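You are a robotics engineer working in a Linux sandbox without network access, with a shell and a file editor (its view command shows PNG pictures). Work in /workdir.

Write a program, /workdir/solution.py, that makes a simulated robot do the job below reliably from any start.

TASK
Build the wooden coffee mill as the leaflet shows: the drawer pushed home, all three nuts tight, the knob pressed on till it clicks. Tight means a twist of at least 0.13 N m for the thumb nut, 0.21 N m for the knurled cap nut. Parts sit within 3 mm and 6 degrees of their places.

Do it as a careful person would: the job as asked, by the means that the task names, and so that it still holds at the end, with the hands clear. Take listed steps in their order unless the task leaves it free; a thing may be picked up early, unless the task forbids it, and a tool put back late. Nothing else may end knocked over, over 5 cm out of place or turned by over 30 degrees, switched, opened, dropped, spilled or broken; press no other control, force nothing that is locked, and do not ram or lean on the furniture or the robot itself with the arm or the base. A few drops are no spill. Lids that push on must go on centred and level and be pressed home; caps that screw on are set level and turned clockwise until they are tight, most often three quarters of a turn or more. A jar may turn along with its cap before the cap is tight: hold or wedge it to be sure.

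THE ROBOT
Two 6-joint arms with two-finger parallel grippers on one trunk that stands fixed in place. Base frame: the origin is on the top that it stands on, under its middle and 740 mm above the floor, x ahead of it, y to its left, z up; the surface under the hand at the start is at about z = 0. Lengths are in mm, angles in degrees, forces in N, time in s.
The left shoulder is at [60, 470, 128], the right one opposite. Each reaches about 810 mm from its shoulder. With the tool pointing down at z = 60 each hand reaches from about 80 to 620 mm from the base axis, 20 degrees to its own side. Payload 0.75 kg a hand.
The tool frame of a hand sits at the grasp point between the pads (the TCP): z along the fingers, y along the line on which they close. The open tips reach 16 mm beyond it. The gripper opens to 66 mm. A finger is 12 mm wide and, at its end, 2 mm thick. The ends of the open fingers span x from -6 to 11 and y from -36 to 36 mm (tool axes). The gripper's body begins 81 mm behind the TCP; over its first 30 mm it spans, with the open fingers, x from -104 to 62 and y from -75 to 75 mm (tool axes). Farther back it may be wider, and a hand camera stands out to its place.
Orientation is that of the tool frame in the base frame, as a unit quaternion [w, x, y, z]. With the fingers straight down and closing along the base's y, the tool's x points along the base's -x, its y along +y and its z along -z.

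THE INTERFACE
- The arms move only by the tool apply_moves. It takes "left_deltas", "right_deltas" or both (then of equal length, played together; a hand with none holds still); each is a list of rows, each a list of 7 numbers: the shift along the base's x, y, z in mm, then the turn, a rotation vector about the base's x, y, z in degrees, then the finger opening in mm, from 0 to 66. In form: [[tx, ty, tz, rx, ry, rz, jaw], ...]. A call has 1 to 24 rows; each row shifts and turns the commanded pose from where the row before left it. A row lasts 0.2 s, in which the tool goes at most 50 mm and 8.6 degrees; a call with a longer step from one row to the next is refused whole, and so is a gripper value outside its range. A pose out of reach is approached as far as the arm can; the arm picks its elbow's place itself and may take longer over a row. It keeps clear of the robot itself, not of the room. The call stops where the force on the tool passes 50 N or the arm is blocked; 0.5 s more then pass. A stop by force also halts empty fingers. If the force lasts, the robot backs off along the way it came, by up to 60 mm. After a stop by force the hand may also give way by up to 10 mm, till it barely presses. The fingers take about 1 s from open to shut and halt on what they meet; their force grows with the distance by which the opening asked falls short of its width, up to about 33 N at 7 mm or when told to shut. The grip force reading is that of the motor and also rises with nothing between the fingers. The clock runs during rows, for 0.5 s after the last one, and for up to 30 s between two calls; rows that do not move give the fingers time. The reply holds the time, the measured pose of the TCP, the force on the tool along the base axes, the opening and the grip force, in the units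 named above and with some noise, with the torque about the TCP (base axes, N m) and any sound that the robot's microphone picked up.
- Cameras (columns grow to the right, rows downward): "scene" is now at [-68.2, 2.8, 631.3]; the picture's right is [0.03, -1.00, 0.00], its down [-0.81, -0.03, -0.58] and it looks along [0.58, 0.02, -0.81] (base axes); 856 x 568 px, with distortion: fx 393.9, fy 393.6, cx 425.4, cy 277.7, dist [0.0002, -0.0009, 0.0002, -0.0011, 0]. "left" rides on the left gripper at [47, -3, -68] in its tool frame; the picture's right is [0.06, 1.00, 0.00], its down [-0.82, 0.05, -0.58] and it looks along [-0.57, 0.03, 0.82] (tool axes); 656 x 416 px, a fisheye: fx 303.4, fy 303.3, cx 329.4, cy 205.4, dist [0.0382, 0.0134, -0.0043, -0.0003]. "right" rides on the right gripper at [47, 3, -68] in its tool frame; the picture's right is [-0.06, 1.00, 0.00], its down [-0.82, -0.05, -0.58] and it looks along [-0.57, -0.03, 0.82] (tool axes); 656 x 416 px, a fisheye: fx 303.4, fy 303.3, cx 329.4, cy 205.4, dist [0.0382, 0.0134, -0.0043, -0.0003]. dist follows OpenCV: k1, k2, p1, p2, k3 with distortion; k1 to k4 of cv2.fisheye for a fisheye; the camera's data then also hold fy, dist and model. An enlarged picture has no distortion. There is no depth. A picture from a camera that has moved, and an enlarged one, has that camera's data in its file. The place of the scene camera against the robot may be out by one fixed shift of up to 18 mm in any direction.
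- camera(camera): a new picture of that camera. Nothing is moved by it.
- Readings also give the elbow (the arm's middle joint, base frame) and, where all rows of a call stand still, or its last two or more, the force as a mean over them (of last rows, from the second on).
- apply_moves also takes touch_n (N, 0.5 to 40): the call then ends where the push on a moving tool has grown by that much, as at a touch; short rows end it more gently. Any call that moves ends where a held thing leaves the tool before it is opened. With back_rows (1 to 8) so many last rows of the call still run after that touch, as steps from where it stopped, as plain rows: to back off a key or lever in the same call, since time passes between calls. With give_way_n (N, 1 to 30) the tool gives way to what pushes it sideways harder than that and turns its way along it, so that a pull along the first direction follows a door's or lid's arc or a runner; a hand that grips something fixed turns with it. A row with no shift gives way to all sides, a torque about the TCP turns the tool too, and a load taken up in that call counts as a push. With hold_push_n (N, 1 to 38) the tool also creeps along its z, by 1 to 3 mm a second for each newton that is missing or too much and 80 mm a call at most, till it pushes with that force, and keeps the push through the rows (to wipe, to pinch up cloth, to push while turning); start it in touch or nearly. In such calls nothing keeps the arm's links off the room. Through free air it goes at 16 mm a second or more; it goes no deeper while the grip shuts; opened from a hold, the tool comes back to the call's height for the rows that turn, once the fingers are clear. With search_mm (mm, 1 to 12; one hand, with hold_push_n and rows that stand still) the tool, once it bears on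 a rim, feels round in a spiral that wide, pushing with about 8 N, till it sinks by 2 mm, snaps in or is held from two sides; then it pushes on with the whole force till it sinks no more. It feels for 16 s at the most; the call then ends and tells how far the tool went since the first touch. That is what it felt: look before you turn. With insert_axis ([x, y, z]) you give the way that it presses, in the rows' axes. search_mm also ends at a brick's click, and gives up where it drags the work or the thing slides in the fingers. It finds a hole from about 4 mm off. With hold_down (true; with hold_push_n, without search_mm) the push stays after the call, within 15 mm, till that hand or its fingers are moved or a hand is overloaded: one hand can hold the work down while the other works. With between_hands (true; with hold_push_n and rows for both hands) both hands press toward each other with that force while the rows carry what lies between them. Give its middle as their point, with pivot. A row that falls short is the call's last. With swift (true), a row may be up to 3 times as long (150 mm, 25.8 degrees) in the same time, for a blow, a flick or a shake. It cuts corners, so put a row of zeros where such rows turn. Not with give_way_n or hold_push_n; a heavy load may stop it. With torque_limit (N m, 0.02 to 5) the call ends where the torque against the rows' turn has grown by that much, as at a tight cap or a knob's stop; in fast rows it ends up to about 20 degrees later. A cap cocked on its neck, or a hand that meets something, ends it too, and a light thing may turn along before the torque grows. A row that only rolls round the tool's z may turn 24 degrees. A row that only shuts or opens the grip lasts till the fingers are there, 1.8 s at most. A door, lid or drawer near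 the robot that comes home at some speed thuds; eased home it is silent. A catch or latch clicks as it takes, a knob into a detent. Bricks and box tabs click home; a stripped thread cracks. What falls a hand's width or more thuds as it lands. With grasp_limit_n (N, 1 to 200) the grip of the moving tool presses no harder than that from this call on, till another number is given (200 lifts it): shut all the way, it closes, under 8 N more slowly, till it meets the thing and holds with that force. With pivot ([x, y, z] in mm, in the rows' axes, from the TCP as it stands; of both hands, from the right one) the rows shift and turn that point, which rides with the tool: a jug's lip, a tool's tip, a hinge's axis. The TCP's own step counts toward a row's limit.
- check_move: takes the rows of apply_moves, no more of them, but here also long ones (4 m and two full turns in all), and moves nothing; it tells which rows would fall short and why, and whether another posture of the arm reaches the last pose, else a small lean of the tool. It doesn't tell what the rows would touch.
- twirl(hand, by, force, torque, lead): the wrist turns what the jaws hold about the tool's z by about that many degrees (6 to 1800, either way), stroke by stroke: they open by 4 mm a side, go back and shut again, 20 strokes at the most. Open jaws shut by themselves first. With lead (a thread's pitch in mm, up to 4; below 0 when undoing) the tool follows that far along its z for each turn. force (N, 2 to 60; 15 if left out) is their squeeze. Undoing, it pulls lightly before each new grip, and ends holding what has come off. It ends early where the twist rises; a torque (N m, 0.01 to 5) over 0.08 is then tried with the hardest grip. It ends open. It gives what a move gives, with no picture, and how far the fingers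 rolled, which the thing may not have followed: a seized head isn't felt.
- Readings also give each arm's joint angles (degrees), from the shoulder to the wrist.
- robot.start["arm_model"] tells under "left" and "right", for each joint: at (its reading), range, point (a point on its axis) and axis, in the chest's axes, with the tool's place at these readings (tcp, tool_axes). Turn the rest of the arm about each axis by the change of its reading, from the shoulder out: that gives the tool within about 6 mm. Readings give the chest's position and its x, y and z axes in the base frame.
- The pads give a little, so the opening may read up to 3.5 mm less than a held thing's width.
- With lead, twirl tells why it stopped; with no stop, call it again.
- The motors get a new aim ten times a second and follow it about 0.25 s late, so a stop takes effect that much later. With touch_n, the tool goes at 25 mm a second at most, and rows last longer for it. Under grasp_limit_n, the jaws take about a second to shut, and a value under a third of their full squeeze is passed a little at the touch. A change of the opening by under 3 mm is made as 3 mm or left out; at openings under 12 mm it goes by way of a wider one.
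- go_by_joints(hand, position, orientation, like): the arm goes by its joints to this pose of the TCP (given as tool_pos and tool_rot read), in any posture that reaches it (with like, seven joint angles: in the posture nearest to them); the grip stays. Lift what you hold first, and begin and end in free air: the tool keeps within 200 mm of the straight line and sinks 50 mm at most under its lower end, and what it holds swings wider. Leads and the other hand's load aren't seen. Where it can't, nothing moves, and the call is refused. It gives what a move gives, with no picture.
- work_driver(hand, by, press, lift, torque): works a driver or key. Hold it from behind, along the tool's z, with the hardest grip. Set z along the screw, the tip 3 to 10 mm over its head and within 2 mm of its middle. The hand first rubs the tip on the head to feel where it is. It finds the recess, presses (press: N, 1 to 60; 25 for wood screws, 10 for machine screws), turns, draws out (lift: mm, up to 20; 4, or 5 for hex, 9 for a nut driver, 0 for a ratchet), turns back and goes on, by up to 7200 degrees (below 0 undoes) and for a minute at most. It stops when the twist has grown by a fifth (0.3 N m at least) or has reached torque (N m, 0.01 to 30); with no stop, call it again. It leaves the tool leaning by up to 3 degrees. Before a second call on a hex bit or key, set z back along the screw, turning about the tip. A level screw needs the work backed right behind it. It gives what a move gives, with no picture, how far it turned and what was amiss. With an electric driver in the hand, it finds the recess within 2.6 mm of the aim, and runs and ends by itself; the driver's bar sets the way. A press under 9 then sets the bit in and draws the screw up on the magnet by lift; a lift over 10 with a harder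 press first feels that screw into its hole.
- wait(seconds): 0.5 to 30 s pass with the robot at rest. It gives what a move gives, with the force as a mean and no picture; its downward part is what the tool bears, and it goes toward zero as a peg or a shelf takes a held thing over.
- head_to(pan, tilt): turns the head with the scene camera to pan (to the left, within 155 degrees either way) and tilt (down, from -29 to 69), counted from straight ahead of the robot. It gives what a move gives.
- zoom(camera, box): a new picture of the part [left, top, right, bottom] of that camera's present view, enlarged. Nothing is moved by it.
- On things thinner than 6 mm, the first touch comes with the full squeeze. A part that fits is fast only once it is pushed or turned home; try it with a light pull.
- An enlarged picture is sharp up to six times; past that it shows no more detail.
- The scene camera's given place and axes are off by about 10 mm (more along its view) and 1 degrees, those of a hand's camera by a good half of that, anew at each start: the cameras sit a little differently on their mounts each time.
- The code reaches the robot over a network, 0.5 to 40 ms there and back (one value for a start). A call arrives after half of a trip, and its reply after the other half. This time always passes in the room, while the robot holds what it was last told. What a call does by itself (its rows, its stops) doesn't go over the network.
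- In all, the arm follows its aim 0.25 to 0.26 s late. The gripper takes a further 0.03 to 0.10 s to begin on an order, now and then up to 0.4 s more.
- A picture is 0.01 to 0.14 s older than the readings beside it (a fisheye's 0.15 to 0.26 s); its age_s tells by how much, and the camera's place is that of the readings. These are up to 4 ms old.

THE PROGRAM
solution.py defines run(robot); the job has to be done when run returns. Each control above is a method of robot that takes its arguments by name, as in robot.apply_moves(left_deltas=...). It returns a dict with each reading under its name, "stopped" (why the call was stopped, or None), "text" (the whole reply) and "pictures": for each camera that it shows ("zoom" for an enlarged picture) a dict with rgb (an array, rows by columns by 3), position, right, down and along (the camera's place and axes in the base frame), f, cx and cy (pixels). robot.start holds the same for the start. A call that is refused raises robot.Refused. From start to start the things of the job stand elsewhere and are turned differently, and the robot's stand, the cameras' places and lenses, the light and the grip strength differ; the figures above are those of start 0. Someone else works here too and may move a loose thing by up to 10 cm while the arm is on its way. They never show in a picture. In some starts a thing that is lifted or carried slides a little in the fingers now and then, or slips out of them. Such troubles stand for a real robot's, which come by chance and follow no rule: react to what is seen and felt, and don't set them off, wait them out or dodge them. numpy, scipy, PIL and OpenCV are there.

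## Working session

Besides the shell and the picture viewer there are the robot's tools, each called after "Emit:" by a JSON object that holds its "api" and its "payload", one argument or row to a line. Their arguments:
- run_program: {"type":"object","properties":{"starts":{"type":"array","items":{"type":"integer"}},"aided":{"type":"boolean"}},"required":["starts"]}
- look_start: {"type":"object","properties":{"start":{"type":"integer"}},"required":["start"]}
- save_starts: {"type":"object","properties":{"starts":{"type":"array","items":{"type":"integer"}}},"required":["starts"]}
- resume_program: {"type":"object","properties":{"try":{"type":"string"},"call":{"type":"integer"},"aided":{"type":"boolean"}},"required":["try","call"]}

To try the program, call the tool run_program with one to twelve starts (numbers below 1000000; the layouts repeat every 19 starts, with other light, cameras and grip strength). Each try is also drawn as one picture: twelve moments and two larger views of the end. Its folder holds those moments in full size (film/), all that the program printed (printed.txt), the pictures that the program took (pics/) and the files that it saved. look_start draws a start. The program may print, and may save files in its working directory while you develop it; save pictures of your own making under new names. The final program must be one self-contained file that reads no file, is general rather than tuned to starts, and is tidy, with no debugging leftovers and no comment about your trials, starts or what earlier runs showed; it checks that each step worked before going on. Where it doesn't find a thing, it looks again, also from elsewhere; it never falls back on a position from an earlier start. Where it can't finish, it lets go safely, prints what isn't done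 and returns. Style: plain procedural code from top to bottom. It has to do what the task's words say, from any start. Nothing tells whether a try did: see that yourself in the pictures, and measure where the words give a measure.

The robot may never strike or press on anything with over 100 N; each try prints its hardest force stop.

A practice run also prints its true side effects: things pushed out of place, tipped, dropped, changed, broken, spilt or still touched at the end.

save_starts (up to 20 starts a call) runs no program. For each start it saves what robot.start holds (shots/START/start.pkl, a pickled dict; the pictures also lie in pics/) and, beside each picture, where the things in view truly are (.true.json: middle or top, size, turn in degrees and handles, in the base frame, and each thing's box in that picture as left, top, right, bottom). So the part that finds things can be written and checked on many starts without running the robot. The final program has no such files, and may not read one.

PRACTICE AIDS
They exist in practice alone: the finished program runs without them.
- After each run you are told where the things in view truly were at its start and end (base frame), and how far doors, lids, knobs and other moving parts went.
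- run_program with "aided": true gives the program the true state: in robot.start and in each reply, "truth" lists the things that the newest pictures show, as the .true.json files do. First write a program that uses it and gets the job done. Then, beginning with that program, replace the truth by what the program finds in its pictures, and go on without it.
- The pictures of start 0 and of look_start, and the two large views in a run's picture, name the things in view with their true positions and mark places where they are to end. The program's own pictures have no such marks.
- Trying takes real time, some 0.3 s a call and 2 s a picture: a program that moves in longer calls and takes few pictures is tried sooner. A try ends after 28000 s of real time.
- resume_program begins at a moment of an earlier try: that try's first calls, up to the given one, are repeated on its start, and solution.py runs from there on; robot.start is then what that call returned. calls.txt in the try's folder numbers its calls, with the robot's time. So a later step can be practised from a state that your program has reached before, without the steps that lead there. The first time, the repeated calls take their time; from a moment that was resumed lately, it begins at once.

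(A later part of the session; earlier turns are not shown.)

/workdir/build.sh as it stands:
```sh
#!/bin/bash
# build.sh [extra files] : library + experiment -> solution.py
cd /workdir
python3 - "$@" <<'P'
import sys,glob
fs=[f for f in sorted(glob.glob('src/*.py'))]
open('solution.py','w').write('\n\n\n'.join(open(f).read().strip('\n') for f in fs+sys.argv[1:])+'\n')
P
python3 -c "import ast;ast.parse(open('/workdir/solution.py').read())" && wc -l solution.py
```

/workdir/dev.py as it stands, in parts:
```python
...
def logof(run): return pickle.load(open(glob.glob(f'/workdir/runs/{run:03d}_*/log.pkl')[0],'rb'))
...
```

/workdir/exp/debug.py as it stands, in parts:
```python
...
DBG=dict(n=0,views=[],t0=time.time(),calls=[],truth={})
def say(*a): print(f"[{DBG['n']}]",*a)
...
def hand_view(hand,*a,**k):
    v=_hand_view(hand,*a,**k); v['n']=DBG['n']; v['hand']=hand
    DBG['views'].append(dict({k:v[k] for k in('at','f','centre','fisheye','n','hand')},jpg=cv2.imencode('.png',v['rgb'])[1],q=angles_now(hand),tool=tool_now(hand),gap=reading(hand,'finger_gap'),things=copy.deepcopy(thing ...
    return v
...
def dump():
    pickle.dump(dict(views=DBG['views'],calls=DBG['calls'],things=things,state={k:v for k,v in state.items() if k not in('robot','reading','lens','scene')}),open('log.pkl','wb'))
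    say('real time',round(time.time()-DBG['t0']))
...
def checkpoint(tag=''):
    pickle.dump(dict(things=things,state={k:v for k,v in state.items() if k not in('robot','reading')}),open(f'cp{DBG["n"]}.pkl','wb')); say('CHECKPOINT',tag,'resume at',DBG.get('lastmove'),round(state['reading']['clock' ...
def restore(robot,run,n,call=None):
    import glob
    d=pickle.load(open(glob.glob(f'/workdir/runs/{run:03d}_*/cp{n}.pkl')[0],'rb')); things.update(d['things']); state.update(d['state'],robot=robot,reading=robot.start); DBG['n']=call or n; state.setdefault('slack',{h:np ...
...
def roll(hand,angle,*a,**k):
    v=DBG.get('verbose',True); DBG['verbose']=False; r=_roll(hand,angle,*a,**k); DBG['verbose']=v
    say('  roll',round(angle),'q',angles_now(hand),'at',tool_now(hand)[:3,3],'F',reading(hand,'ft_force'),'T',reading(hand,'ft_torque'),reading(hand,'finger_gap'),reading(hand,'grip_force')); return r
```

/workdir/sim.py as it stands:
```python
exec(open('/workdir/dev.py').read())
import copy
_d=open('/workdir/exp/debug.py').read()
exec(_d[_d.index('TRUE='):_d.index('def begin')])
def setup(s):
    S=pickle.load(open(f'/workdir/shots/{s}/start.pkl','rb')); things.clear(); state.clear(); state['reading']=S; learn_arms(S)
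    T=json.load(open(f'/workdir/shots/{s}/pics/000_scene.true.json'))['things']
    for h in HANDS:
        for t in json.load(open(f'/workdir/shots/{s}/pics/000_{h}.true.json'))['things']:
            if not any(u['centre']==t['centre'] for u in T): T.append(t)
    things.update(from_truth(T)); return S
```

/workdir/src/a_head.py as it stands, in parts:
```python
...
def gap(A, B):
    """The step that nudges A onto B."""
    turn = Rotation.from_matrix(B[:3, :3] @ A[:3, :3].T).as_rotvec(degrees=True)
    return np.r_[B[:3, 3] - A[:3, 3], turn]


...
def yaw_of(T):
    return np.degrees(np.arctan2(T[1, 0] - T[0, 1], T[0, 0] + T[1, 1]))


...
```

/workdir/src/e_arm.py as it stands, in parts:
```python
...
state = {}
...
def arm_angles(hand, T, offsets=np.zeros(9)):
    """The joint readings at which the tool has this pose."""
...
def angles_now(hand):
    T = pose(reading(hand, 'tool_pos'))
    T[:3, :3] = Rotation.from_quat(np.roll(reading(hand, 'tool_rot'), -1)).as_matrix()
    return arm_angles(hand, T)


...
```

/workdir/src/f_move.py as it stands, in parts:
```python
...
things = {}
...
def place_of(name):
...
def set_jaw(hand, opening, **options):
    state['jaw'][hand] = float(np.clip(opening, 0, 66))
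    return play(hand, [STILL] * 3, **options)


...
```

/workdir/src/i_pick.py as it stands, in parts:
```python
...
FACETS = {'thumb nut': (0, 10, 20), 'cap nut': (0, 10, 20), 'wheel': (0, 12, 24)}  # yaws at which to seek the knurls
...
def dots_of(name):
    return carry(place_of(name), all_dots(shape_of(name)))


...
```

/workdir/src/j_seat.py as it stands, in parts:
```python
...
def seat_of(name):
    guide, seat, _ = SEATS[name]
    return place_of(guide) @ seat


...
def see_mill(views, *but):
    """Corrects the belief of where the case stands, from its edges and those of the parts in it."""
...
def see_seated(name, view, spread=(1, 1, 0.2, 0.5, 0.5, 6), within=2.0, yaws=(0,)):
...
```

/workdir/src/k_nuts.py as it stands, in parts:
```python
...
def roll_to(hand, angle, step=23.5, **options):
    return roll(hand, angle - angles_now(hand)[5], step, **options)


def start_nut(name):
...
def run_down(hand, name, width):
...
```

Emit:
{"api": "run_program", "payload": {
  "starts": [2],
  "aided": true
}}

```text
start 2: the program crashed; ended at 343 s after 239 calls; force stops 0; side effects: none; picture: runs/017_start2/film.png
truly, at the start (base frame, mm): mill case middle [353.0, 4.0, 73.0], turned -104.0 degrees; burr shaft middle [165.0, 131.0, 50.0], turned -166.0 degrees; ring burr middle [410.0, 223.0, 4.0], turned 71.0 degrees; mill hopper middle [357.0, 414.0, 20.0], turned 90.0 degrees; bearing bridge middle [154.0, -39.0, 0.0], turned 97.0 degrees; nylon collar middle [210.0, 58.0, 1.0], turned -100.0 degrees; notched wheel middle [513.0, 77.0, -1.0], turned -146.0 degrees; mill crank middle [339.0, -300.0, 7.0], turned 158.0 degrees; mill drawer middle [103.0, -203.0, 15.0], turned -112.0 degrees; thumb nut middle [534.0, 230.0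, 1.0], turned 40.0 degrees; thumb nut middle [348.0, 243.0, 1.0], turned -163.0 degrees; knurled cap nut middle [534.0, -91.0, 4.0], turned -149.0 degrees; crank knob middle [231.0, -362.0, 9.0], turned -105.0 degrees; shaft block middle [431.0, 149.0, 3.0], turned -88.0 degrees; leaflet middle [671.0, 9.0, 127.0], turned -89.0 degrees
truly, at the end (base frame, mm): mill case middle [318.0, -16.0, 73.0], turned -63.0 degrees; burr shaft middle [318.0, -16.0, 131.0], turned 178.0 degrees; ring burr middle [318.0, -16.0, 92.0], turned 118.0 degrees; mill hopper middle [318.0, -16.0, 100.0], turned -11.0 degrees; bearing bridge middle [318.0, -16.0, 136.0], turned 117.0 degrees; nylon collar middle [210.0, 58.0, 1.0], turned -100.0 degrees; notched wheel middle [513.0, 77.0, -1.0], turned -146.0 degrees; mill crank middle [339.0, -300.0, 7.0], turned 158.0 degrees; mill drawer middle [296.0, -27.0, 27.0], turned -63.0 degrees; thumb nut middle [544.0, 288.0, 1.0], turned 40.0 degrees; thumb nut middle [348.0, 243.0, 1.0], turned -163.0 degrees; knurled cap nut middle [534.0, -91.0, 4.0], turned -149.0 degrees; crank knob middle [231.0, -362.0, 9.0], turned -105.0 degrees; shaft block middle [431.0, 149.0, 3.0], turned -88.0 degrees; leaflet middle [671.0, 9.0, 127.0], turned -89.0 degrees
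42 -0.46 -2.53] got [ 0.16  0.09 -1.78] at [316.95 -15.46 156.97] F [ 5.2  6.9 10.1] gap 24.4 
[228]   move right 4 cmd [-0.65 -0.47 -3.91] got [-0.06  0.08  0.01] at [316.89 -15.38 156.97] F [ 5.4  7.8 10.9] gap 24.4 
[229]   move right 2 cmd [ 2.55 -0.73 13.05] got [-0.41 -0.84  0.2 ] at [316.48 -16.22 157.18] F [-1.  -2.  -4.6] gap 24.4 
[229] short 1.6874848580702917
[231] fit bridge share 0.36 moved [ 0.09 -0.03  0.12  0.09 -1.59 -0.05] 0.2s
[231] fit mix share 0.42 moved [ 0.09 -0.1   0.29 -0.11  0.07 -0.3 ] 0.3s
[231] rel [-0.05 -0.4   1.35  0.72 -1.77  0.58]
[232]   move right 2 cmd [-0.4  -0.9   0.09] got [-0.17 -0.15  0.23] at [316.31 -16.36 157.41] F [ 1.   2.6 -3.1] gap 24.4 
[233]   move right 3 cmd [0. 0. 0.] got [-0.82 -2.04 -0.54] at [315.49 -18.41 156.87] F [3.2 4.8 1. ] gap 34.5 
[234]   move right 10 cmd [ 1.42 -0.07 66.67] got [-0.35 -0.47 68.27] at [315.14 -18.88 225.15] F [ -5.8 -10.4  -6. ] gap 34.5 
[236] fit mix share 0.41 moved [-0.44 -0.79  0.32 -0.01  0.17  0.41] 0.2s
[236] fit bridge share 0.37 moved [-0.65 -0.81  1.34 -1.6   2.16 -0.15] 0.1s
[236] share 0.37391651895343525 [-0.65 -0.81  1.34 -1.6   2.16 -0.15]
[236] CHECKPOINT bridge resume at 234 334.8
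[237]   move right 17 cmd [  -0.02 -464.84    8.53] got [   1.74 -450.98    9.46] at [ 316.88 -469.86  234.61] F [5.1 0.8 3.3] gap 34.5 
[238]   move left 14 cmd [ 219.52 -243.32 -155.97] got [ 209.67 -241.66 -159.28] at [529.2  229.86  73.12] F [-12.9   6.5  -0.1] gap 36.1 
[239] fit thumb nut share 0.00 moved [-0.92 21.91 -0.    0.   -0.   -0.32] 0.4s
[239] CHECKPOINT  resume at 238 342.8
[239] real time 373
Traceback (most recent call last):
  File "solution.py", line 1444, in run
    hand,width=start_nut('thumb nut 1'); checkpoint('on stud')
               ~~~~~~~~~^^^^^^^^^^^^^^^
  File "solution.py", line 1332, in start_nut
    pick(hand, name, grip, width)
    ~~~~^^^^^^^^^^^^^^^^^^^^^^^^^
  File "solution.py", line 1109, in pick
    grasp(hand, name, grip, width)
    ~~~~~^^^^^^^^^^^^^^^^^^^^^^^^^
  File "solution.py", line 1098, in grasp
    see_on_table(hand, name, 20)
    ~~~~~~~~~~~~^^^^^^^^^^^^^^^^
  File "solution.py", line 1071, in see_on_table
    raise Failed(f'the {name} is not where it was')
<run_path>.Failed: the thumb nut 1 is not where it was
```

```bash
cd /workdir && grep -v ' fit \|^ ' runs/017_start2/printed.txt | cut -c1-130 | sed -n '58,100p'; grep 'short\|rel\|CHECK' runs/017_start2/printed.txt; cat > exp/e16.py <<'E'
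def run(robot):
  try:
    restore(robot,17,239,238)
    things['thumb nut 1']['at'][:2,3]=544,288
    hand,width=start_nut('thumb nut 1'); checkpoint('on stud')
    run_down(hand,'thumb nut 1',width)
  finally: checkpoint(); dump()
E
./build.sh exp/debug.py exp/e16.py
```

```text
[76]   move right 5 cmd [ 8.64  4.64 -0.09] got [7.93 5.04 0.21] at [238.01 -55.69  42.39] F [ -3.2 -10.    4. ] gap 55.0 
[77]   move right 4 cmd [ 3.5   1.07 -0.02] got [3.67 2.14 0.02] at [241.69 -53.54  42.41] F [ -2.7 -10.5   0.3] gap 55.0 
[77] short 0.3924638484890547
[79] rel [ -0.48 -32.01  -0.32   0.07   0.01   0.27]
[80]   move right 2 cmd [-4.54 -1.06  4.09] got [ 0.45 -0.47  0.02] at [242.14 -54.01  42.42] F [ 2.9  3.6 -2.2] gap 55.0 
[81]   move right 3 cmd [0. 0. 0.] got [ 0.01 -0.45 -0.43] at [242.15 -54.46  42.  ] F [ 1.6  7.8 -0.8] gap 63.8 
[82]   move right 7 cmd [ 1.68  0.86 51.97] got [-2.5  -1.18 44.11] at [239.65 -55.64  86.11] F [ 0.9  0.  -8.2] gap 63.8 
[82] CHECKPOINT in resume at 82 133.4
[82] 1.1439257123541609 right [[  0.93   0.26   0.25 191.49]
[84]   move right 27 cmd [-48.88 -31.53 -28.58] got [-51.18 -25.79 -11.72] at [188.47 -81.43  74.39] F [0.1 2.1 4.1] gap 0.0 
[85]   move right 5 cmd [  4.1    2.34 -12.11] got [  3.41   3.24 -12.62] at [191.87 -78.19  61.77] F [-1.2  2.9  4.3] gap 0.0 
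[86]   move right 5 cmd [ -2.01   0.17 -12.16] got [ -0.31  -0.2  -11.25] at [191.56 -78.38  50.52] F [0.1 2.3 4.4] gap 0.0 
[87]   move right 4 cmd [-0.52 -0.01 -4.3 ] got [ 0.85 -2.13 -5.74] at [192.41 -80.51  44.78] F [ 0.1 -5.9  1.6] gap 0.0 
[88]   move right 5 cmd [6.46 9.17 3.68] got [3.   7.39 0.88] at [195.41 -73.12  45.66] F [-2.5 -9.4  1.8] gap 0.0 
[89]   move right 5 cmd [ 6.86  0.01 -1.23] got [ 7.22  0.05 -0.96] at [202.64 -73.07  44.7 ] F [-2.7 -7.9  1.6] gap 0.0 
[90]   move right 5 cmd [ 5.29  2.11 -0.32] got [ 5.34  3.23 -0.1 ] at [207.98 -69.83  44.6 ] F [ -3.  -10.2  -0.7] gap 0.0 
[91]   move right 5 cmd [5.95 2.66 0.1 ] got [4.76 1.82 0.83] at [212.74 -68.02  45.43] F [-2.9 -9.2 -0.3] gap 0.0 
[92]   move right 5 cmd [ 4.51  4.05 -1.03] got [ 5.89  5.51 -1.56] at [218.63 -62.51  43.87] F [-0.5 -0.7  2.8] gap 0.0 
[93]   move right 5 cmd [6.16 0.42 0.56] got [ 2.04 -0.13 -0.01] at [220.68 -62.64  43.86] F [ -4.4 -10.8   0.4] gap 0.0 
[94]   move right 5 cmd [6.03 3.1  1.05] got [ 0.9   4.15 -1.12] at [221.58 -58.49  42.74] F [ -6.3 -10.3   1. ] gap 0.0 
[95]   move right 5 cmd [ 5.27 -2.32  7.13] got [ 5.88 -0.44  0.07] at [227.46 -58.93  42.81] F [-2.1  6.9 -2.5] gap 0.0 
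[96]   move right 4 cmd [ 3.64  1.16 -1.77] got [ 1.41 -1.29  0.58] at [228.87 -60.22  43.38] F [-5.8 -6.5 -2.9] gap 0.0 
[97]   move right 2 cmd [-13.78  -1.78  -3.45] got [-0.06 -2.3  -0.35] at [228.8  -62.52  43.04] F [ 0.4 -0.2 -2.4] gap 0.0 
[97] short 1.5207451741542037
[98]   move right 3 cmd [-23.24 -12.16   3.24] got [-23.56 -13.3    1.12] at [205.24 -75.82  44.15] F [ 3.  11.6 -2.2] gap 0.0 
[99]   move right 9 cmd [ 1.84  1.45 68.18] got [-0.79  1.46 64.05] at [204.45 -74.37 108.21] F [ 1.1  1.9 -6.6] gap 66.0 
[100] share 0.3528721351314347 [[  1.    -0.02  -0.    -0.07]
[100] CHECKPOINT drawer resume at 99 162.2
[100] ===== shaft (np.float64(0.9594071799092564), 'left')
[102]   move right 30 cmd [ 109.45 -415.93  113.85] got [ 114.05 -398.78  128.52] at [ 318.5  -473.14  236.73] F [8.  0.4 3.3] gap
[103]   move left 14 cmd [-159.19 -330.82  -89.59] got [-166.44 -327.76  -86.81] at [152.82 144.47 145.81] F [ 0.7 -2.   4.4] gap 
[105]   move left 4 cmd [  8.1   -5.12 -36.12] got [  5.76  -6.24 -35.44] at [158.58 138.23 110.37] F [ 0.3 -2.   4.9] gap 26.4 
[107]   move left 5 cmd [  3.76  -2.32 -11.25] got [  4.47  -2.28 -12.99] at [163.05 135.95  97.37] F [-0.2 -1.   4.4] gap 26.4 
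[108]   move left 5 cmd [ 0.82 -1.57 -5.78] got [ 1.38 -1.74 -6.18] at [164.43 134.21  91.19] F [-1.5 -0.4  4. ] gap 26.4 
[109]   move left 3 cmd [-1.48 -0.79 -2.06] got [-0.19 -1.27 -1.31] at [164.25 132.93  89.88] F [-0.1 -0.6  4.3] gap 26.4 
[110]   move left 3 cmd [0. 0. 0.] got [-0.11 -0.   -0.1 ] at [164.14 132.93  89.77] F [ 0.1 -1.8  3.7] gap 11.2 
[111]   move left 5 cmd [ 0.85 -4.15 41.55] got [-0.7   1.49 29.43] at [163.43 134.42 119.2 ] F [ 0.3 -1.9 -9.5] gap 11.2 
[113]   move left 16 cmd [ 154.91 -141.6    70.41] got [ 156.95 -146.45   78.81] at [320.38 -12.03 198.01] F [ 1.  -1.2  2.8] gap 
[116]   move left 5 cmd [-5.39 -3.65  0.96] got [-6.04 -5.85 -5.48] at [314.34 -17.88 192.54] F [ 3.8 -7.7  1.9] gap 11.2 
[117]   move left 5 cmd [ 3.86  3.17 -2.69] got [  1.89   2.2  -13.31] at [316.24 -15.68 179.23] F [  9.3 -19.4   2. ] gap 11.2 
[120]   move left 5 cmd [-1.67 -1.26 -5.96] got [ 0.35  0.18 -3.18] at [316.58 -15.5  176.05] F [  9.4 -16.    3.3] gap 11.2 
[121]   move left 4 cmd [-0.06 -0.82 -8.74] got [-0.19  0.1  -1.52] at [316.39 -15.4  174.53] F [ 1.3 -0.6 -0.1] gap 11.2 
[122]   move left 4 cmd [  0.28  -1.17 -11.57] got [ 0.11 -0.42 -3.92] at [316.5  -15.81 170.61] F [-5.4 12.5 -0.8] gap 11.2 
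[31] CHECKPOINT  resume at 30 65.6
[47] CHECKPOINT slid resume at 46 89.8
[59] CHECKPOINT held resume at 59 109.8
[67] rel [ -1.17 -93.96  -0.74   0.28   0.45   0.05]
[72] rel [  0.45 -81.54  -2.22   1.13   0.02   0.49]
[77] short 0.3924638484890547
[79] rel [ -0.48 -32.01  -0.32   0.07   0.01   0.27]
[82] CHECKPOINT in resume at 82 133.4
[97] short 1.5207451741542037
[100] CHECKPOINT drawer resume at 99 162.2
[122] short 0.17007479364070832
[124] rel [ 0.41 -0.14  0.21  0.16 -0.06  0.33]
[129] CHECKPOINT shaft resume at 127 199.1
[155] short 0.14721925380935375
[157] rel [ 0.05 -0.44  0.38 -0.15 -0.07  0.86]
[162] CHECKPOINT ring resume at 160 239.8
[191] short 1.4547259034148396
[193] rel [ 0.68 -0.48  0.99  0.09 -0.37 -0.  ]
[198] CHECKPOINT hopper resume at 196 285.8
[229] short 1.6874848580702917
[231] rel [-0.05 -0.4   1.35  0.72 -1.77  0.58]
[236] CHECKPOINT bridge resume at 234 334.8
[239] CHECKPOINT  resume at 238 342.8
1437 solution.py
```

Emit:
{"api": "resume_program", "payload": {
  "try": "017_start2",
  "call": 238,
  "aided": true
}}

```text
start 2: the program ran to its end; ended at 457 s after 78 calls; force stops 0; side effects: mill nut0 is still touched; picture: runs/018_start2/film.png
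truly, at the start (base frame, mm): mill case middle [353.0, 4.0, 73.0], turned -104.0 degrees; burr shaft middle [165.0, 131.0, 50.0], turned -166.0 degrees; ring burr middle [410.0, 223.0, 4.0], turned 71.0 degrees; mill hopper middle [357.0, 414.0, 20.0], turned 90.0 degrees; bearing bridge middle [154.0, -39.0, 0.0], turned 97.0 degrees; nylon collar middle [210.0, 58.0, 1.0], turned -100.0 degrees; notched wheel middle [513.0, 77.0, -1.0], turned -146.0 degrees; mill crank middle [339.0, -300.0, 7.0], turned 158.0 degrees; mill drawer middle [103.0, -203.0, 15.0], turned -112.0 degrees; thumb nut middle [534.0, 230.0, 1.0], turned 40.0 degrees; thumb nut middle [348.0, 243.0, 1.0], turned -163.0 degrees; knurled cap nut middle [534.0, -91.0, 4.0], turned -149.0 degrees; crank knob middle [231.0, -362.0, 9.0], turned -105.0 degrees; shaft block middle [431.0, 149.0, 3.0], turned -88.0 degrees; leaflet middle [671.0, 9.0, 127.0], turned -89.0 degrees
truly, at the end (base frame, mm): mill case middle [321.0, -17.0, 73.0], turned -64.0 degrees; burr shaft middle [320.0, -17.0, 131.0], turned 176.0 degrees; ring burr middle [320.0, -17.0, 92.0], turned 116.0 degrees; mill hopper middle [321.0, -17.0, 100.0], turned -13.0 degrees; bearing bridge middle [320.0, -17.0, 136.0], turned 115.0 degrees; nylon collar middle [210.0, 58.0, 1.0], turned -100.0 degrees; notched wheel middle [513.0, 77.0, -1.0], turned -146.0 degrees; mill crank middle [339.0, -300.0, 7.0], turned 158.0 degrees; mill drawer middle [299.0, -27.0, 27.0], turned -64.0 degrees; thumb nut middle [299.0, 28.0, 147.0], turned 122.0 degrees; thumb nut middle [348.0, 243.0, 1.0], turned -163.0 degrees; knurled cap nut middle [534.0, -91.0, 4.0], turned -149.0 degrees; crank knob middle [231.0, -362.0, 9.0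], turned -105.0 degrees; shaft block middle [431.0, 149.0, 3.0], turned -88.0 degrees; leaflet middle [671.0, 9.0, 127.0], turned -89.0 degrees
-0.08  0.22 14.8 ]
[301] off [ 1.38 -1.7  -2.74  0.26  0.02 -0.  ]
[302]   move left 2 cmd [-2.58  2.86  5.29] got [-1.79  1.08 -2.58] at [292.46  28.86 161.58] F [  9.  -17.    3.6] gap 32.8 
[303]   move left 2 cmd [0.77 1.29 4.64] got [0.89 0.82 2.98] at [293.35  29.67 164.56] F [  7.1 -12.3  -0.8] gap 32.8 
[304]   move left 2 cmd [  1.32  -3.28 -11.54] got [ 0.1  0.6 -0. ] at [293.45  30.27 164.56] F [-6.  14.1 -5.2] gap 32.8 
[304] off [ 0.59  0.79 -2.35  0.19 -0.07  0.17]
[305]   move left 3 cmd [0. 0. 0.] got [-0.4 -0.1 -0. ] at [293.05  30.17 164.56] F [-8.  15.1  0. ] gap 20.9 {'grasp_limit_n': 12}
[305] CHECKPOINT  resume at 305 438.5
[306]   roll 326 q [-62.43  41.92  47.96   1.66  91.35 162.62] at [292.64  29.78 163.84] F [-6.4, 12.9, 0.5] T [-0.1, -0.17, -0.04] 20.9 9.7
[307]   move left 3 cmd [0. 0. 0.] got [ 0.3  -0.8   0.01] at [292.94  28.98 163.85] F [-3.7  6.  -0.9] gap 31.9 
[308]   roll -326 q [ -62.32   41.97   47.7     1.55   91.09 -162.37] at [293.94  28.38 164.76] F [-2.8, 3.4, -0.1] T [-0.17, -0.06, -0.01] 31.9 0.0
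[310] fit mix share 0.58 moved [-0.75 -0.22 -0.31 -0.05  0.12 -1.2 ] 0.2s
[310] fit thumb nut share 0.53 moved [-0.25 -0.33 -0.16  0.12  0.32 -8.67] 0.2s
[310] share 0.534667025517869 [-0.25 -0.33  1.35  0.12  0.32 -8.67]
[310] off [ 0.64 -1.58 -1.82  0.19 -0.08 -0.  ]
[311]   move left 2 cmd [-0.76  3.29  4.37] got [-0.98  1.37 -4.41] at [292.96  29.75 160.35] F [  7.9 -16.1   3.4] gap 31.9 
[312]   move left 2 cmd [0.38 0.13 5.04] got [1.71 1.19 2.82] at [294.67  30.95 163.17] F [  7.5 -13.8   0.2] gap 31.9 
[313]   move left 2 cmd [-2.39 -3.51  6.15] got [-1.92 -1.07  2.71] at [292.75  29.88 165.88] F [ 2.  -2.9 -5. ] gap 31.9 
[314]   move left 2 cmd [  2.16   0.31 -14.26] got [-0.  -0.1  0.1] at [292.75  29.78 165.98] F [-0.7  2.   1.7] gap 31.9 
[314] off [-0.56 -0.18 -0.61 -0.06 -0.02 -0.08]
[315]   move left 3 cmd [0. 0. 0.] got [ 0.3  -0.1   0.01] at [293.05  29.68 165.99] F [-0.9  1.9  1.1] gap 21.8 {'grasp_limit_n': 12}
[315] CHECKPOINT  resume at 315 453.0
[316] STOPPED apply_moves stopped in row 13 (left hand): the torque grew by the amount asked; the commanded pose is now the measured one
[316] TEXT stopped in row 13 (left hand): the torque grew by the amount asked; the commanded pose is now the measured one
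[316]   roll 325 q [-62.62  41.89  47.77   1.02  91.    94.79] at [290.02  26.3  165.11] F [-0.2, -1.0, -0.8] T [0.19, -0.03, -0.02] 21.6 9.5
[316] CHECKPOINT  resume at 316 456.5
[316] real time 398
```

```bash
cd /workdir && grep -v ' fit \|^ \|CHECK' runs/018_start2/printed.txt | cut -c1-190 | sed -n '8,95p'
```

```text
[249]   move left 21 cmd [-254.93 -259.5   145.4 ] got [-252.28 -263.17  154.83] at [293.33  23.3  200.73] F [  6.3 -14.    5.8] gap 20.5 
[252]   move left 5 cmd [  1.73   7.17 -15.24] got [  2.08   8.77 -18.3 ] at [295.41  32.07 182.43] F [  9.4 -17.7   3.5] gap 20.5 
[255]   move left 5 cmd [-3.74 -3.46 -3.75] got [-2.01 -1.71 -3.38] at [293.4   30.36 179.05] F [  9.7 -17.1   4.1] gap 20.5 
[256]   move left 3 cmd [ 0.76 -2.82 -8.04] got [-0.81 -0.49 -0.11] at [292.59  29.87 178.94] F [-5.7 11.1 -4.7] gap 20.5 
[257]   move left 5 cmd [  1.33   1.03 -12.68] got [ 0.22 -1.14 -7.29] at [292.81  28.73 171.65] F [ 0.3 -0.9  3.6] gap 20.5 
[258]   move left 5 cmd [ 0.95  1.22 -3.62] got [ 0.22  0.78 -1.99] at [293.03  29.5  169.66] F [  4.8 -10.9  13.3] gap 20.5 
[259]   move left 4 cmd [-1.26 -0.79 -4.23] got [-0.1   0.   -0.11] at [292.92  29.51 169.55] F [  4.4 -10.4  15.7] gap 20.5 
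[260]   move left 4 cmd [ 0.71  0.29 -1.91] got [ 0.1 -0.   0. ] at [293.02  29.51 169.55] F [ 1.6 -4.6 13.9] gap 20.5 
[261]   move left 2 cmd [ 0.19 -2.74 11.48] got [-0.1 -0.1  0. ] at [292.92  29.41 169.55] F [-6.4 13.3 -2. ] gap 20.5 
[261] height 6.541952968068017
[263] rel [-0.12 -0.34  6.88  0.36  0.    0.  ]
[264]   roll 312 q [-62.5   40.66  49.15   1.84  89.79 162.42] at [292.93  29.2  168.67] F [-1.9, 1.9, -1.1] T [0.07, 0.48, 0.02] 20.2 32.9
[265]   move left 3 cmd [0. 0. 0.] got [0.19 0.01 0.06] at [293.12  29.21 168.73] F [-4.4  9.3 -2.9] gap 32.3 
[266]   roll -326 q [ -62.61   40.67   49.26    2.2    89.24 -162.27] at [293.92  28.   168.05] F [4.1, -6.1, 3.3] T [0.16, 0.19, 0.04] 32.3 0.1
[268] share 0.5223485842003414 [-0.28 -0.3   5.78  0.04  0.47 21.63]
[268] off [ 1.1  -2.09  2.69 -0.92 -1.39  0.01]
[269]   move left 2 cmd [ 0.21  1.08 -5.38] got [-1.28  2.88 -3.93] at [292.65  30.88 164.13] F [-6.8 14.1 -5.4] gap 32.3 
[270]   move left 2 cmd [-0.58  0.28 -0.09] got [ 0.3   0.4  -0.42] at [292.95  31.28 163.71] F [-7.1 13.9 -4.3] gap 32.3 
[270] off [ 0.12  1.19 -1.65  1.07  0.08  0.23]
[271]   move left 3 cmd [0. 0. 0.] got [-0.   -0.69  0.61] at [292.95  30.58 164.32] F [-3.2  6.5 -0.7] gap 21.8 {'grasp_limit_n': 12}
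[272]   roll 325 q [-62.47  42.18  47.54   1.7   92.01 162.49] at [292.14  30.29 163.82] F [-2.2, 3.1, 0.6] T [-0.06, -0.2, 0.02] 21.6 10.0
[273]   move left 3 cmd [0. 0. 0.] got [-0.  0. -0.] at [292.14  30.29 163.81] F [-3.3  5.3 -0.3] gap 32.6 
[274]   roll -326 q [ -62.49   42.14   47.58    1.81   91.89 -162.27] at [292.44  30.19 163.91] F [-4.6, 9.1, -2.8] T [0.08, 0.01, -0.01] 32.6 0.0
[276] share 0.5797271022143315 [-0.31 -0.1   4.77  0.11  0.2  26.19]
[276] off [-1.22 -0.11 -2.86  1.07  0.08 -0.  ]
[277]   move left 2 cmd [1.08 1.85 5.42] got [ 3.44 -0.66 -3.32] at [295.88  29.53 160.59] F [  8.8 -17.3   3.3] gap 32.6 
[278]   move left 3 cmd [-3.48  0.22  4.62] got [-2.63  1.53  3.47] at [293.26  31.06 164.06] F [ 3.7 -6.  -2.5] gap 32.6 
[279]   move left 2 cmd [ 2.25 -2.33  2.89] got [-0.   -0.39  1.51] at [293.25  30.67 165.57] F [-0.8  1.8 -3.7] gap 32.6 
[280]   move left 2 cmd [  0.75   0.07 -11.51] got [ 2.01 -0.31  0.3 ] at [295.26  30.37 165.87] F [-6.7 13.7 -4.9] gap 32.6 
[280] off [ 1.61  0.07 -0.89  0.16  0.08 -0.16]
[281]   move left 3 cmd [0. 0. 0.] got [-1.91 -1.19 -0.49] at [293.35  29.18 165.38] F [-6.7 11.1 -0.5] gap 22.0 {'grasp_limit_n': 12}
[282]   roll 325 q [-62.33  42.06  47.53   1.48  91.5  162.11] at [293.34  28.98 164.86] F [-5.2, 10.3, 0.3] T [-0.01, 0.04, 0.02] 22.0 10.0
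[283]   move left 3 cmd [0. 0. 0.] got [0.   0.1  0.01] at [293.35  29.08 164.86] F [-5.8  8.5 -3.4] gap 32.1 
[284]   roll -326 q [ -62.29   41.84   47.82    1.54   91.1  -162.57] at [293.95  28.98 165.26] F [1.8, -3.9, 2.9] T [0.02, 0.07, 0.0] 32.1 0.1
[286] share 0.5353386311868983 [-0.18 -0.21  3.73  0.17  0.07  5.34]
[286] off [ 0.27 -1.14 -1.1   0.19 -0.07 -0.  ]
[287]   move left 3 cmd [0. 0. 0.] got [-0.5  -0.5  -0.09] at [293.44  28.48 165.17] F [ 4.3 -8.7  4.9] gap 22.4 {'grasp_limit_n': 12}
[288]   roll 326 q [-62.34  42.    47.73   1.54  91.11 162.24] at [293.74  28.48 164.36] F [-3.0, 5.8, -0.2] T [0.34, -0.07, 0.04] 22.4 9.8
[289]   move left 3 cmd [0. 0. 0.] got [-0. -0. -0.] at [293.74  28.48 164.36] F [-1.   0.4  0.2] gap 32.3 
[290]   roll -326 q [ -62.32   41.95   47.81    1.46   91.21 -162.37] at [293.35  28.98 164.36] F [-2.0, 3.3, 0.3] T [-0.06, 0.03, -0.05] 32.3 0.0
[292] share 0.5369804113626313 [-0.28 -0.05  2.64  0.11 -0.11  8.45]
[292] off [-0.03 -0.59 -2.57  0.33  0.1   0.  ]
[293]   move left 2 cmd [-0.1   2.32  5.14] got [ 0.63  1.46 -4.5 ] at [293.97  30.43 159.86] F [  8.7 -16.6   2.4] gap 32.3 
[294]   move left 3 cmd [-1.38 -3.36 10.15] got [-0.13 -1.65  6.32] at [293.85  28.78 166.18] F [ 0.9 -1.2 -5.4] gap 32.3 
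[295]   move left 2 cmd [  2.07  -0.85 -14.66] got [ 0.1 -0.   0. ] at [293.95  28.78 166.18] F [-4.3 10.1 -1.9] gap 32.3 
[295] off [ 0.57 -0.79 -0.75 -0.14 -0.1   0.24]
[296]   move left 3 cmd [0. 0. 0.] got [-0.3  -0.6  -0.81] at [293.64  28.18 165.37] F [-6.8 11.  -0.3] gap 22.0 {'grasp_limit_n': 12}
[297]   roll 326 q [-62.24  42.22  47.26   1.4   91.53 162.81] at [294.15  28.38 164.87] F [1.1, -3.0, 4.2] T [0.36, 0.0, 0.02] 21.8 9.9
[298]   move left 3 cmd [0. 0. 0.] got [ 0.4  -1.1   0.01] at [294.55  27.28 164.88] F [-0.8  0.9  1. ] gap 32.8 
[299]   roll -326 q [ -62.31   42.24   47.36    1.5    91.27 -162.67] at [294.24  27.78 164.17] F [-4.7, 8.8, -2.1] T [-0.06, 0.07, 0.02] 32.8 0.0
[301] share 0.5287258738186754 [-0.2  -0.42  2.35 -0.08  0.22 14.8 ]
[301] off [ 1.38 -1.7  -2.74  0.26  0.02 -0.  ]
[302]   move left 2 cmd [-2.58  2.86  5.29] got [-1.79  1.08 -2.58] at [292.46  28.86 161.58] F [  9.  -17.    3.6] gap 32.8 
[303]   move left 2 cmd [0.77 1.29 4.64] got [0.89 0.82 2.98] at [293.35  29.67 164.56] F [  7.1 -12.3  -0.8] gap 32.8 
[304]   move left 2 cmd [  1.32  -3.28 -11.54] got [ 0.1  0.6 -0. ] at [293.45  30.27 164.56] F [-6.  14.1 -5.2] gap 32.8 
[304] off [ 0.59  0.79 -2.35  0.19 -0.07  0.17]
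[305]   move left 3 cmd [0. 0. 0.] got [-0.4 -0.1 -0. ] at [293.05  30.17 164.56] F [-8.  15.1  0. ] gap 20.9 {'grasp_limit_n': 12}
[306]   roll 326 q [-62.43  41.92  47.96   1.66  91.35 162.62] at [292.64  29.78 163.84] F [-6.4, 12.9, 0.5] T [-0.1, -0.17, -0.04] 20.9 9.7
[307]   move left 3 cmd [0. 0. 0.] got [ 0.3  -0.8   0.01] at [292.94  28.98 163.85] F [-3.7  6.  -0.9] gap 31.9 
[308]   roll -326 q [ -62.32   41.97   47.7     1.55   91.09 -162.37] at [293.94  28.38 164.76] F [-2.8, 3.4, -0.1] T [-0.17, -0.06, -0.01] 31.9 0.0
[310] share 0.534667025517869 [-0.25 -0.33  1.35  0.12  0.32 -8.67]
[310] off [ 0.64 -1.58 -1.82  0.19 -0.08 -0.  ]
[311]   move left 2 cmd [-0.76  3.29  4.37] got [-0.98  1.37 -4.41] at [292.96  29.75 160.35] F [  7.9 -16.1   3.4] gap 31.9 
[312]   move left 2 cmd [0.38 0.13 5.04] got [1.71 1.19 2.82] at [294.67  30.95 163.17] F [  7.5 -13.8   0.2] gap 31.9 
[313]   move left 2 cmd [-2.39 -3.51  6.15] got [-1.92 -1.07  2.71] at [292.75  29.88 165.88] F [ 2.  -2.9 -5. ] gap 31.9 
[314]   move left 2 cmd [  2.16   0.31 -14.26] got [-0.  -0.1  0.1] at [292.75  29.78 165.98] F [-0.7  2.   1.7] gap 31.9 
[314] off [-0.56 -0.18 -0.61 -0.06 -0.02 -0.08]
[315]   move left 3 cmd [0. 0. 0.] got [ 0.3  -0.1   0.01] at [293.05  29.68 165.99] F [-0.9  1.9  1.1] gap 21.8 {'grasp_limit_n': 12}
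[316] STOPPED apply_moves stopped in row 13 (left hand): the torque grew by the amount asked; the commanded pose is now the measured one
[316] TEXT stopped in row 13 (left hand): the torque grew by the amount asked; the commanded pose is now the measured one
[316]   roll 325 q [-62.62  41.89  47.77   1.02  91.    94.79] at [290.02  26.3  165.11] F [-0.2, -1.0, -0.8] T [0.19, -0.03, -0.02] 21.6 9.5
[316] real time 398
```

```bash
cd /workdir && cat > exp/e17.py <<'E'
def run(robot):
  try:
    restore(robot,18,316,316); hand='left'; name='thumb nut 1'
    set_jaw(hand,32); roll_to(hand,-60)
    def look():
        view = hand_view(hand, dots_of(name), 25); see_mill([hand_view(hand), view])
        say('share', see_seated(name, view, (0.5, 0.5, 2, 1, 1, 20), 2, FACETS[things[name]['kind']]), gap(seat_of(name), place_of(name)),'case',yaw_of(place_of('case')),[t['yaw'] for t in DBG['truth'].values() if t['name'] in('mill case','thumb nut')])
    look()
    set_jaw(hand,0,grasp_limit_n=200)
    for k in range(24):
        roll(hand,5,3); say('lead',arm_angles(hand,state['command'][hand])-angles_now(hand))
        if k%4==3: look()
  finally: checkpoint(); dump()
E
./build.sh exp/debug.py exp/e17.py
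cat > an14.py <<'E'
exec(open('sim.py').read())
S=setup(2)
calls=[c for c in logof(17)['calls'] if c[0]<=238]+logof(18)['calls']
import matplotlib
E
python3 -c "import matplotlib" 
```

```text
1443 solution.pyTraceback (most recent call last):
  File "<string>", line 1, in <module>
    import matplotlib
ModuleNotFoundError: No module named 'matplotlib'
```

Emit:
{"api": "resume_program", "payload": {
  "try": "018_start2",
  "call": 316,
  "aided": true
}}

```text
start 2: the program ran to its end; ended at 489 s after 41 calls; force stops 0; side effects: none; picture: runs/019_start2/film.png
truly, at the start (base frame, mm): mill case middle [353.0, 4.0, 73.0], turned -104.0 degrees; burr shaft middle [165.0, 131.0, 50.0], turned -166.0 degrees; ring burr middle [410.0, 223.0, 4.0], turned 71.0 degrees; mill hopper middle [357.0, 414.0, 20.0], turned 90.0 degrees; bearing bridge middle [154.0, -39.0, 0.0], turned 97.0 degrees; nylon collar middle [210.0, 58.0, 1.0], turned -100.0 degrees; notched wheel middle [513.0, 77.0, -1.0], turned -146.0 degrees; mill crank middle [339.0, -300.0, 7.0], turned 158.0 degrees; mill drawer middle [103.0, -203.0, 15.0], turned -112.0 degrees; thumb nut middle [534.0, 230.0, 1.0], turned 40.0 degrees; thumb nut middle [348.0, 243.0, 1.0], turned -163.0 degrees; knurled cap nut middle [534.0, -91.0, 4.0], turned -149.0 degrees; crank knob middle [231.0, -362.0, 9.0], turned -105.0 degrees; shaft block middle [431.0, 149.0, 3.0], turned -88.0 degrees; leaflet middle [671.0, 9.0, 127.0], turned -89.0 degrees
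truly, at the end (base frame, mm): mill case middle [325.0, -27.0, 73.0], turned -65.0 degrees; burr shaft middle [325.0, -27.0, 131.0], turned 175.0 degrees; ring burr middle [325.0, -27.0, 92.0], turned 116.0 degrees; mill hopper middle [325.0, -26.0, 100.0], turned -13.0 degrees; bearing bridge middle [325.0, -27.0, 136.0], turned 115.0 degrees; nylon collar middle [210.0, 58.0, 1.0], turned -100.0 degrees; notched wheel middle [513.0, 77.0, -1.0], turned -146.0 degrees; mill crank middle [339.0, -300.0, 7.0], turned 158.0 degrees; mill drawer middle [303.0, -36.0, 27.0], turned -65.0 degrees; thumb nut middle [304.0, 19.0, 147.0], turned 86.0 degrees; thumb nut middle [348.0, 243.0, 1.0], turned -163.0 degrees; knurled cap nut middle [534.0, -91.0, 4.0], turned -149.0 degrees; crank knob middle [231.0, -362.0, 9.0], turned -105.0 degrees; shaft block middle [431.0, 149.0, 3.0], turned -88.0 degrees; leaflet middle [671.0, 9.0, 127.0], turned -89.0 degrees
 0.0 22.9
[342] lead [ 0. -0.  0.  0. -0. -0.]
[343]   roll 5 q [-62.03  42.77  45.74   2.49  93.95  19.08] at [297.76  33.7  168.13] F [1.2, -2.0, 2.5] T [0.25, 0.04, 0.07] 0.0 22.6
[343] lead [-0.07  0.01 -0.    0.15  0.09  0.3 ]
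[345] fit mix share 0.24 moved [-3.47 -1.21 -0.02  0.1   0.27  2.02] 0.7s
[345] fit thumb nut share 0.00 moved [0. 0. 0. 0. 0. 0.] 0.0s
[345] share 0.0 [-0.23  0.36  0.77  0.05 -0.83 42.16] case -65.80239398882574 [-65.0, -163.0]
[346]   roll 5 q [-62.05  42.77  45.52   2.3   94.2   24.1 ] at [296.96  33.41 169.24] F [-1.4, 1.6, 0.4] T [0.21, 0.02, 0.06] 0.0 22.4
[346] lead [-0.05 -0.    0.22  0.34 -0.16  0.29]
[347]   roll 5 q [-62.05  42.82  45.44   2.37  94.24  28.89] at [297.26  33.41 169.24] F [-1.4, 2.2, 0.7] T [-0.01, 0.09, 0.02] 0.0 22.8
[347] lead [-0.05 -0.05  0.3   0.27 -0.21  0.5 ]
[348]   roll 5 q [-62.02  42.8   45.48   2.17  94.39  34.02] at [296.56  33.81 169.25] F [-6.4, 11.4, -5.5] T [-0.17, -0.24, 0.03] 0.0 22.4
[348] lead [-0.08 -0.03  0.26  0.46 -0.36  0.36]
[349]   roll 5 q [-61.94  42.74  45.57   2.06  94.21  39.04] at [296.96  33.7  169.26] F [-3.9, 7.1, -3.3] T [-0.1, 0.05, 0.0] 0.0 22.7
[349] lead [-0.16  0.03  0.17  0.57 -0.18  0.34]
[351] fit mix share 0.44 moved [ 3.84 -7.16 -0.31 -0.65 -0.43  0.7 ] 0.3s
[351] fit thumb nut share 0.00 moved [0. 0. 0. 0. 0. 0.] 0.0s
[351] share 0.0 [-0.25  0.37  0.76 -0.47 -0.2  42.16] case -65.23531162664085 [-65.0, -163.0]
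[352]   roll 5 q [-61.87  42.82  45.43   1.91  94.36  44.18] at [297.07  33.8  169.27] F [-3.5, 8.0, -2.2] T [-0.12, -0.24, 0.0] 0.0 22.8
[352] lead [-0.23 -0.05  0.3   0.72 -0.33  0.21]
[353]   roll 5 q [-61.86  42.68  45.5    1.91  94.35  49.02] at [296.97  34.   170.17] F [-5.0, 7.5, -1.9] T [0.02, 0.11, 0.05] 0.0 22.5
[353] lead [-0.24  0.09  0.24  0.73 -0.31  0.37]
[354]   roll 5 q [-61.87  42.88  45.17   1.77  94.71  54.07] at [296.47  33.81 170.08] F [-5.1, 9.9, -3.0] T [-0.06, 0.08, 0.0] 0.0 22.4
[354] lead [-0.23 -0.11  0.57  0.87 -0.67  0.32]
[355]   roll 5 q [-61.86  42.82  45.3    1.77  94.56  58.91] at [296.57  33.8  169.98] F [0.7, -1.0, 2.1] T [0.17, 0.19, 0.03] 0.0 22.8
[355] lead [-0.24 -0.05  0.44  0.87 -0.53  0.47]
[357] fit mix share 0.46 moved [ 0.43  0.2  -0.2  -0.11 -0.17  0.08] 0.3s
[357] fit thumb nut share 0.40 moved [ 0.2  -0.37  0.72  0.04 -0.   -0.  ] 0.1s
[357] share 0.4025792722477643 [-0.05  0.01  1.49 -0.62 -0.14 42.16] case -65.219659740416 [-65.0, -163.0]
[357] CHECKPOINT  resume at 355 488.7
[357] real time 189
```

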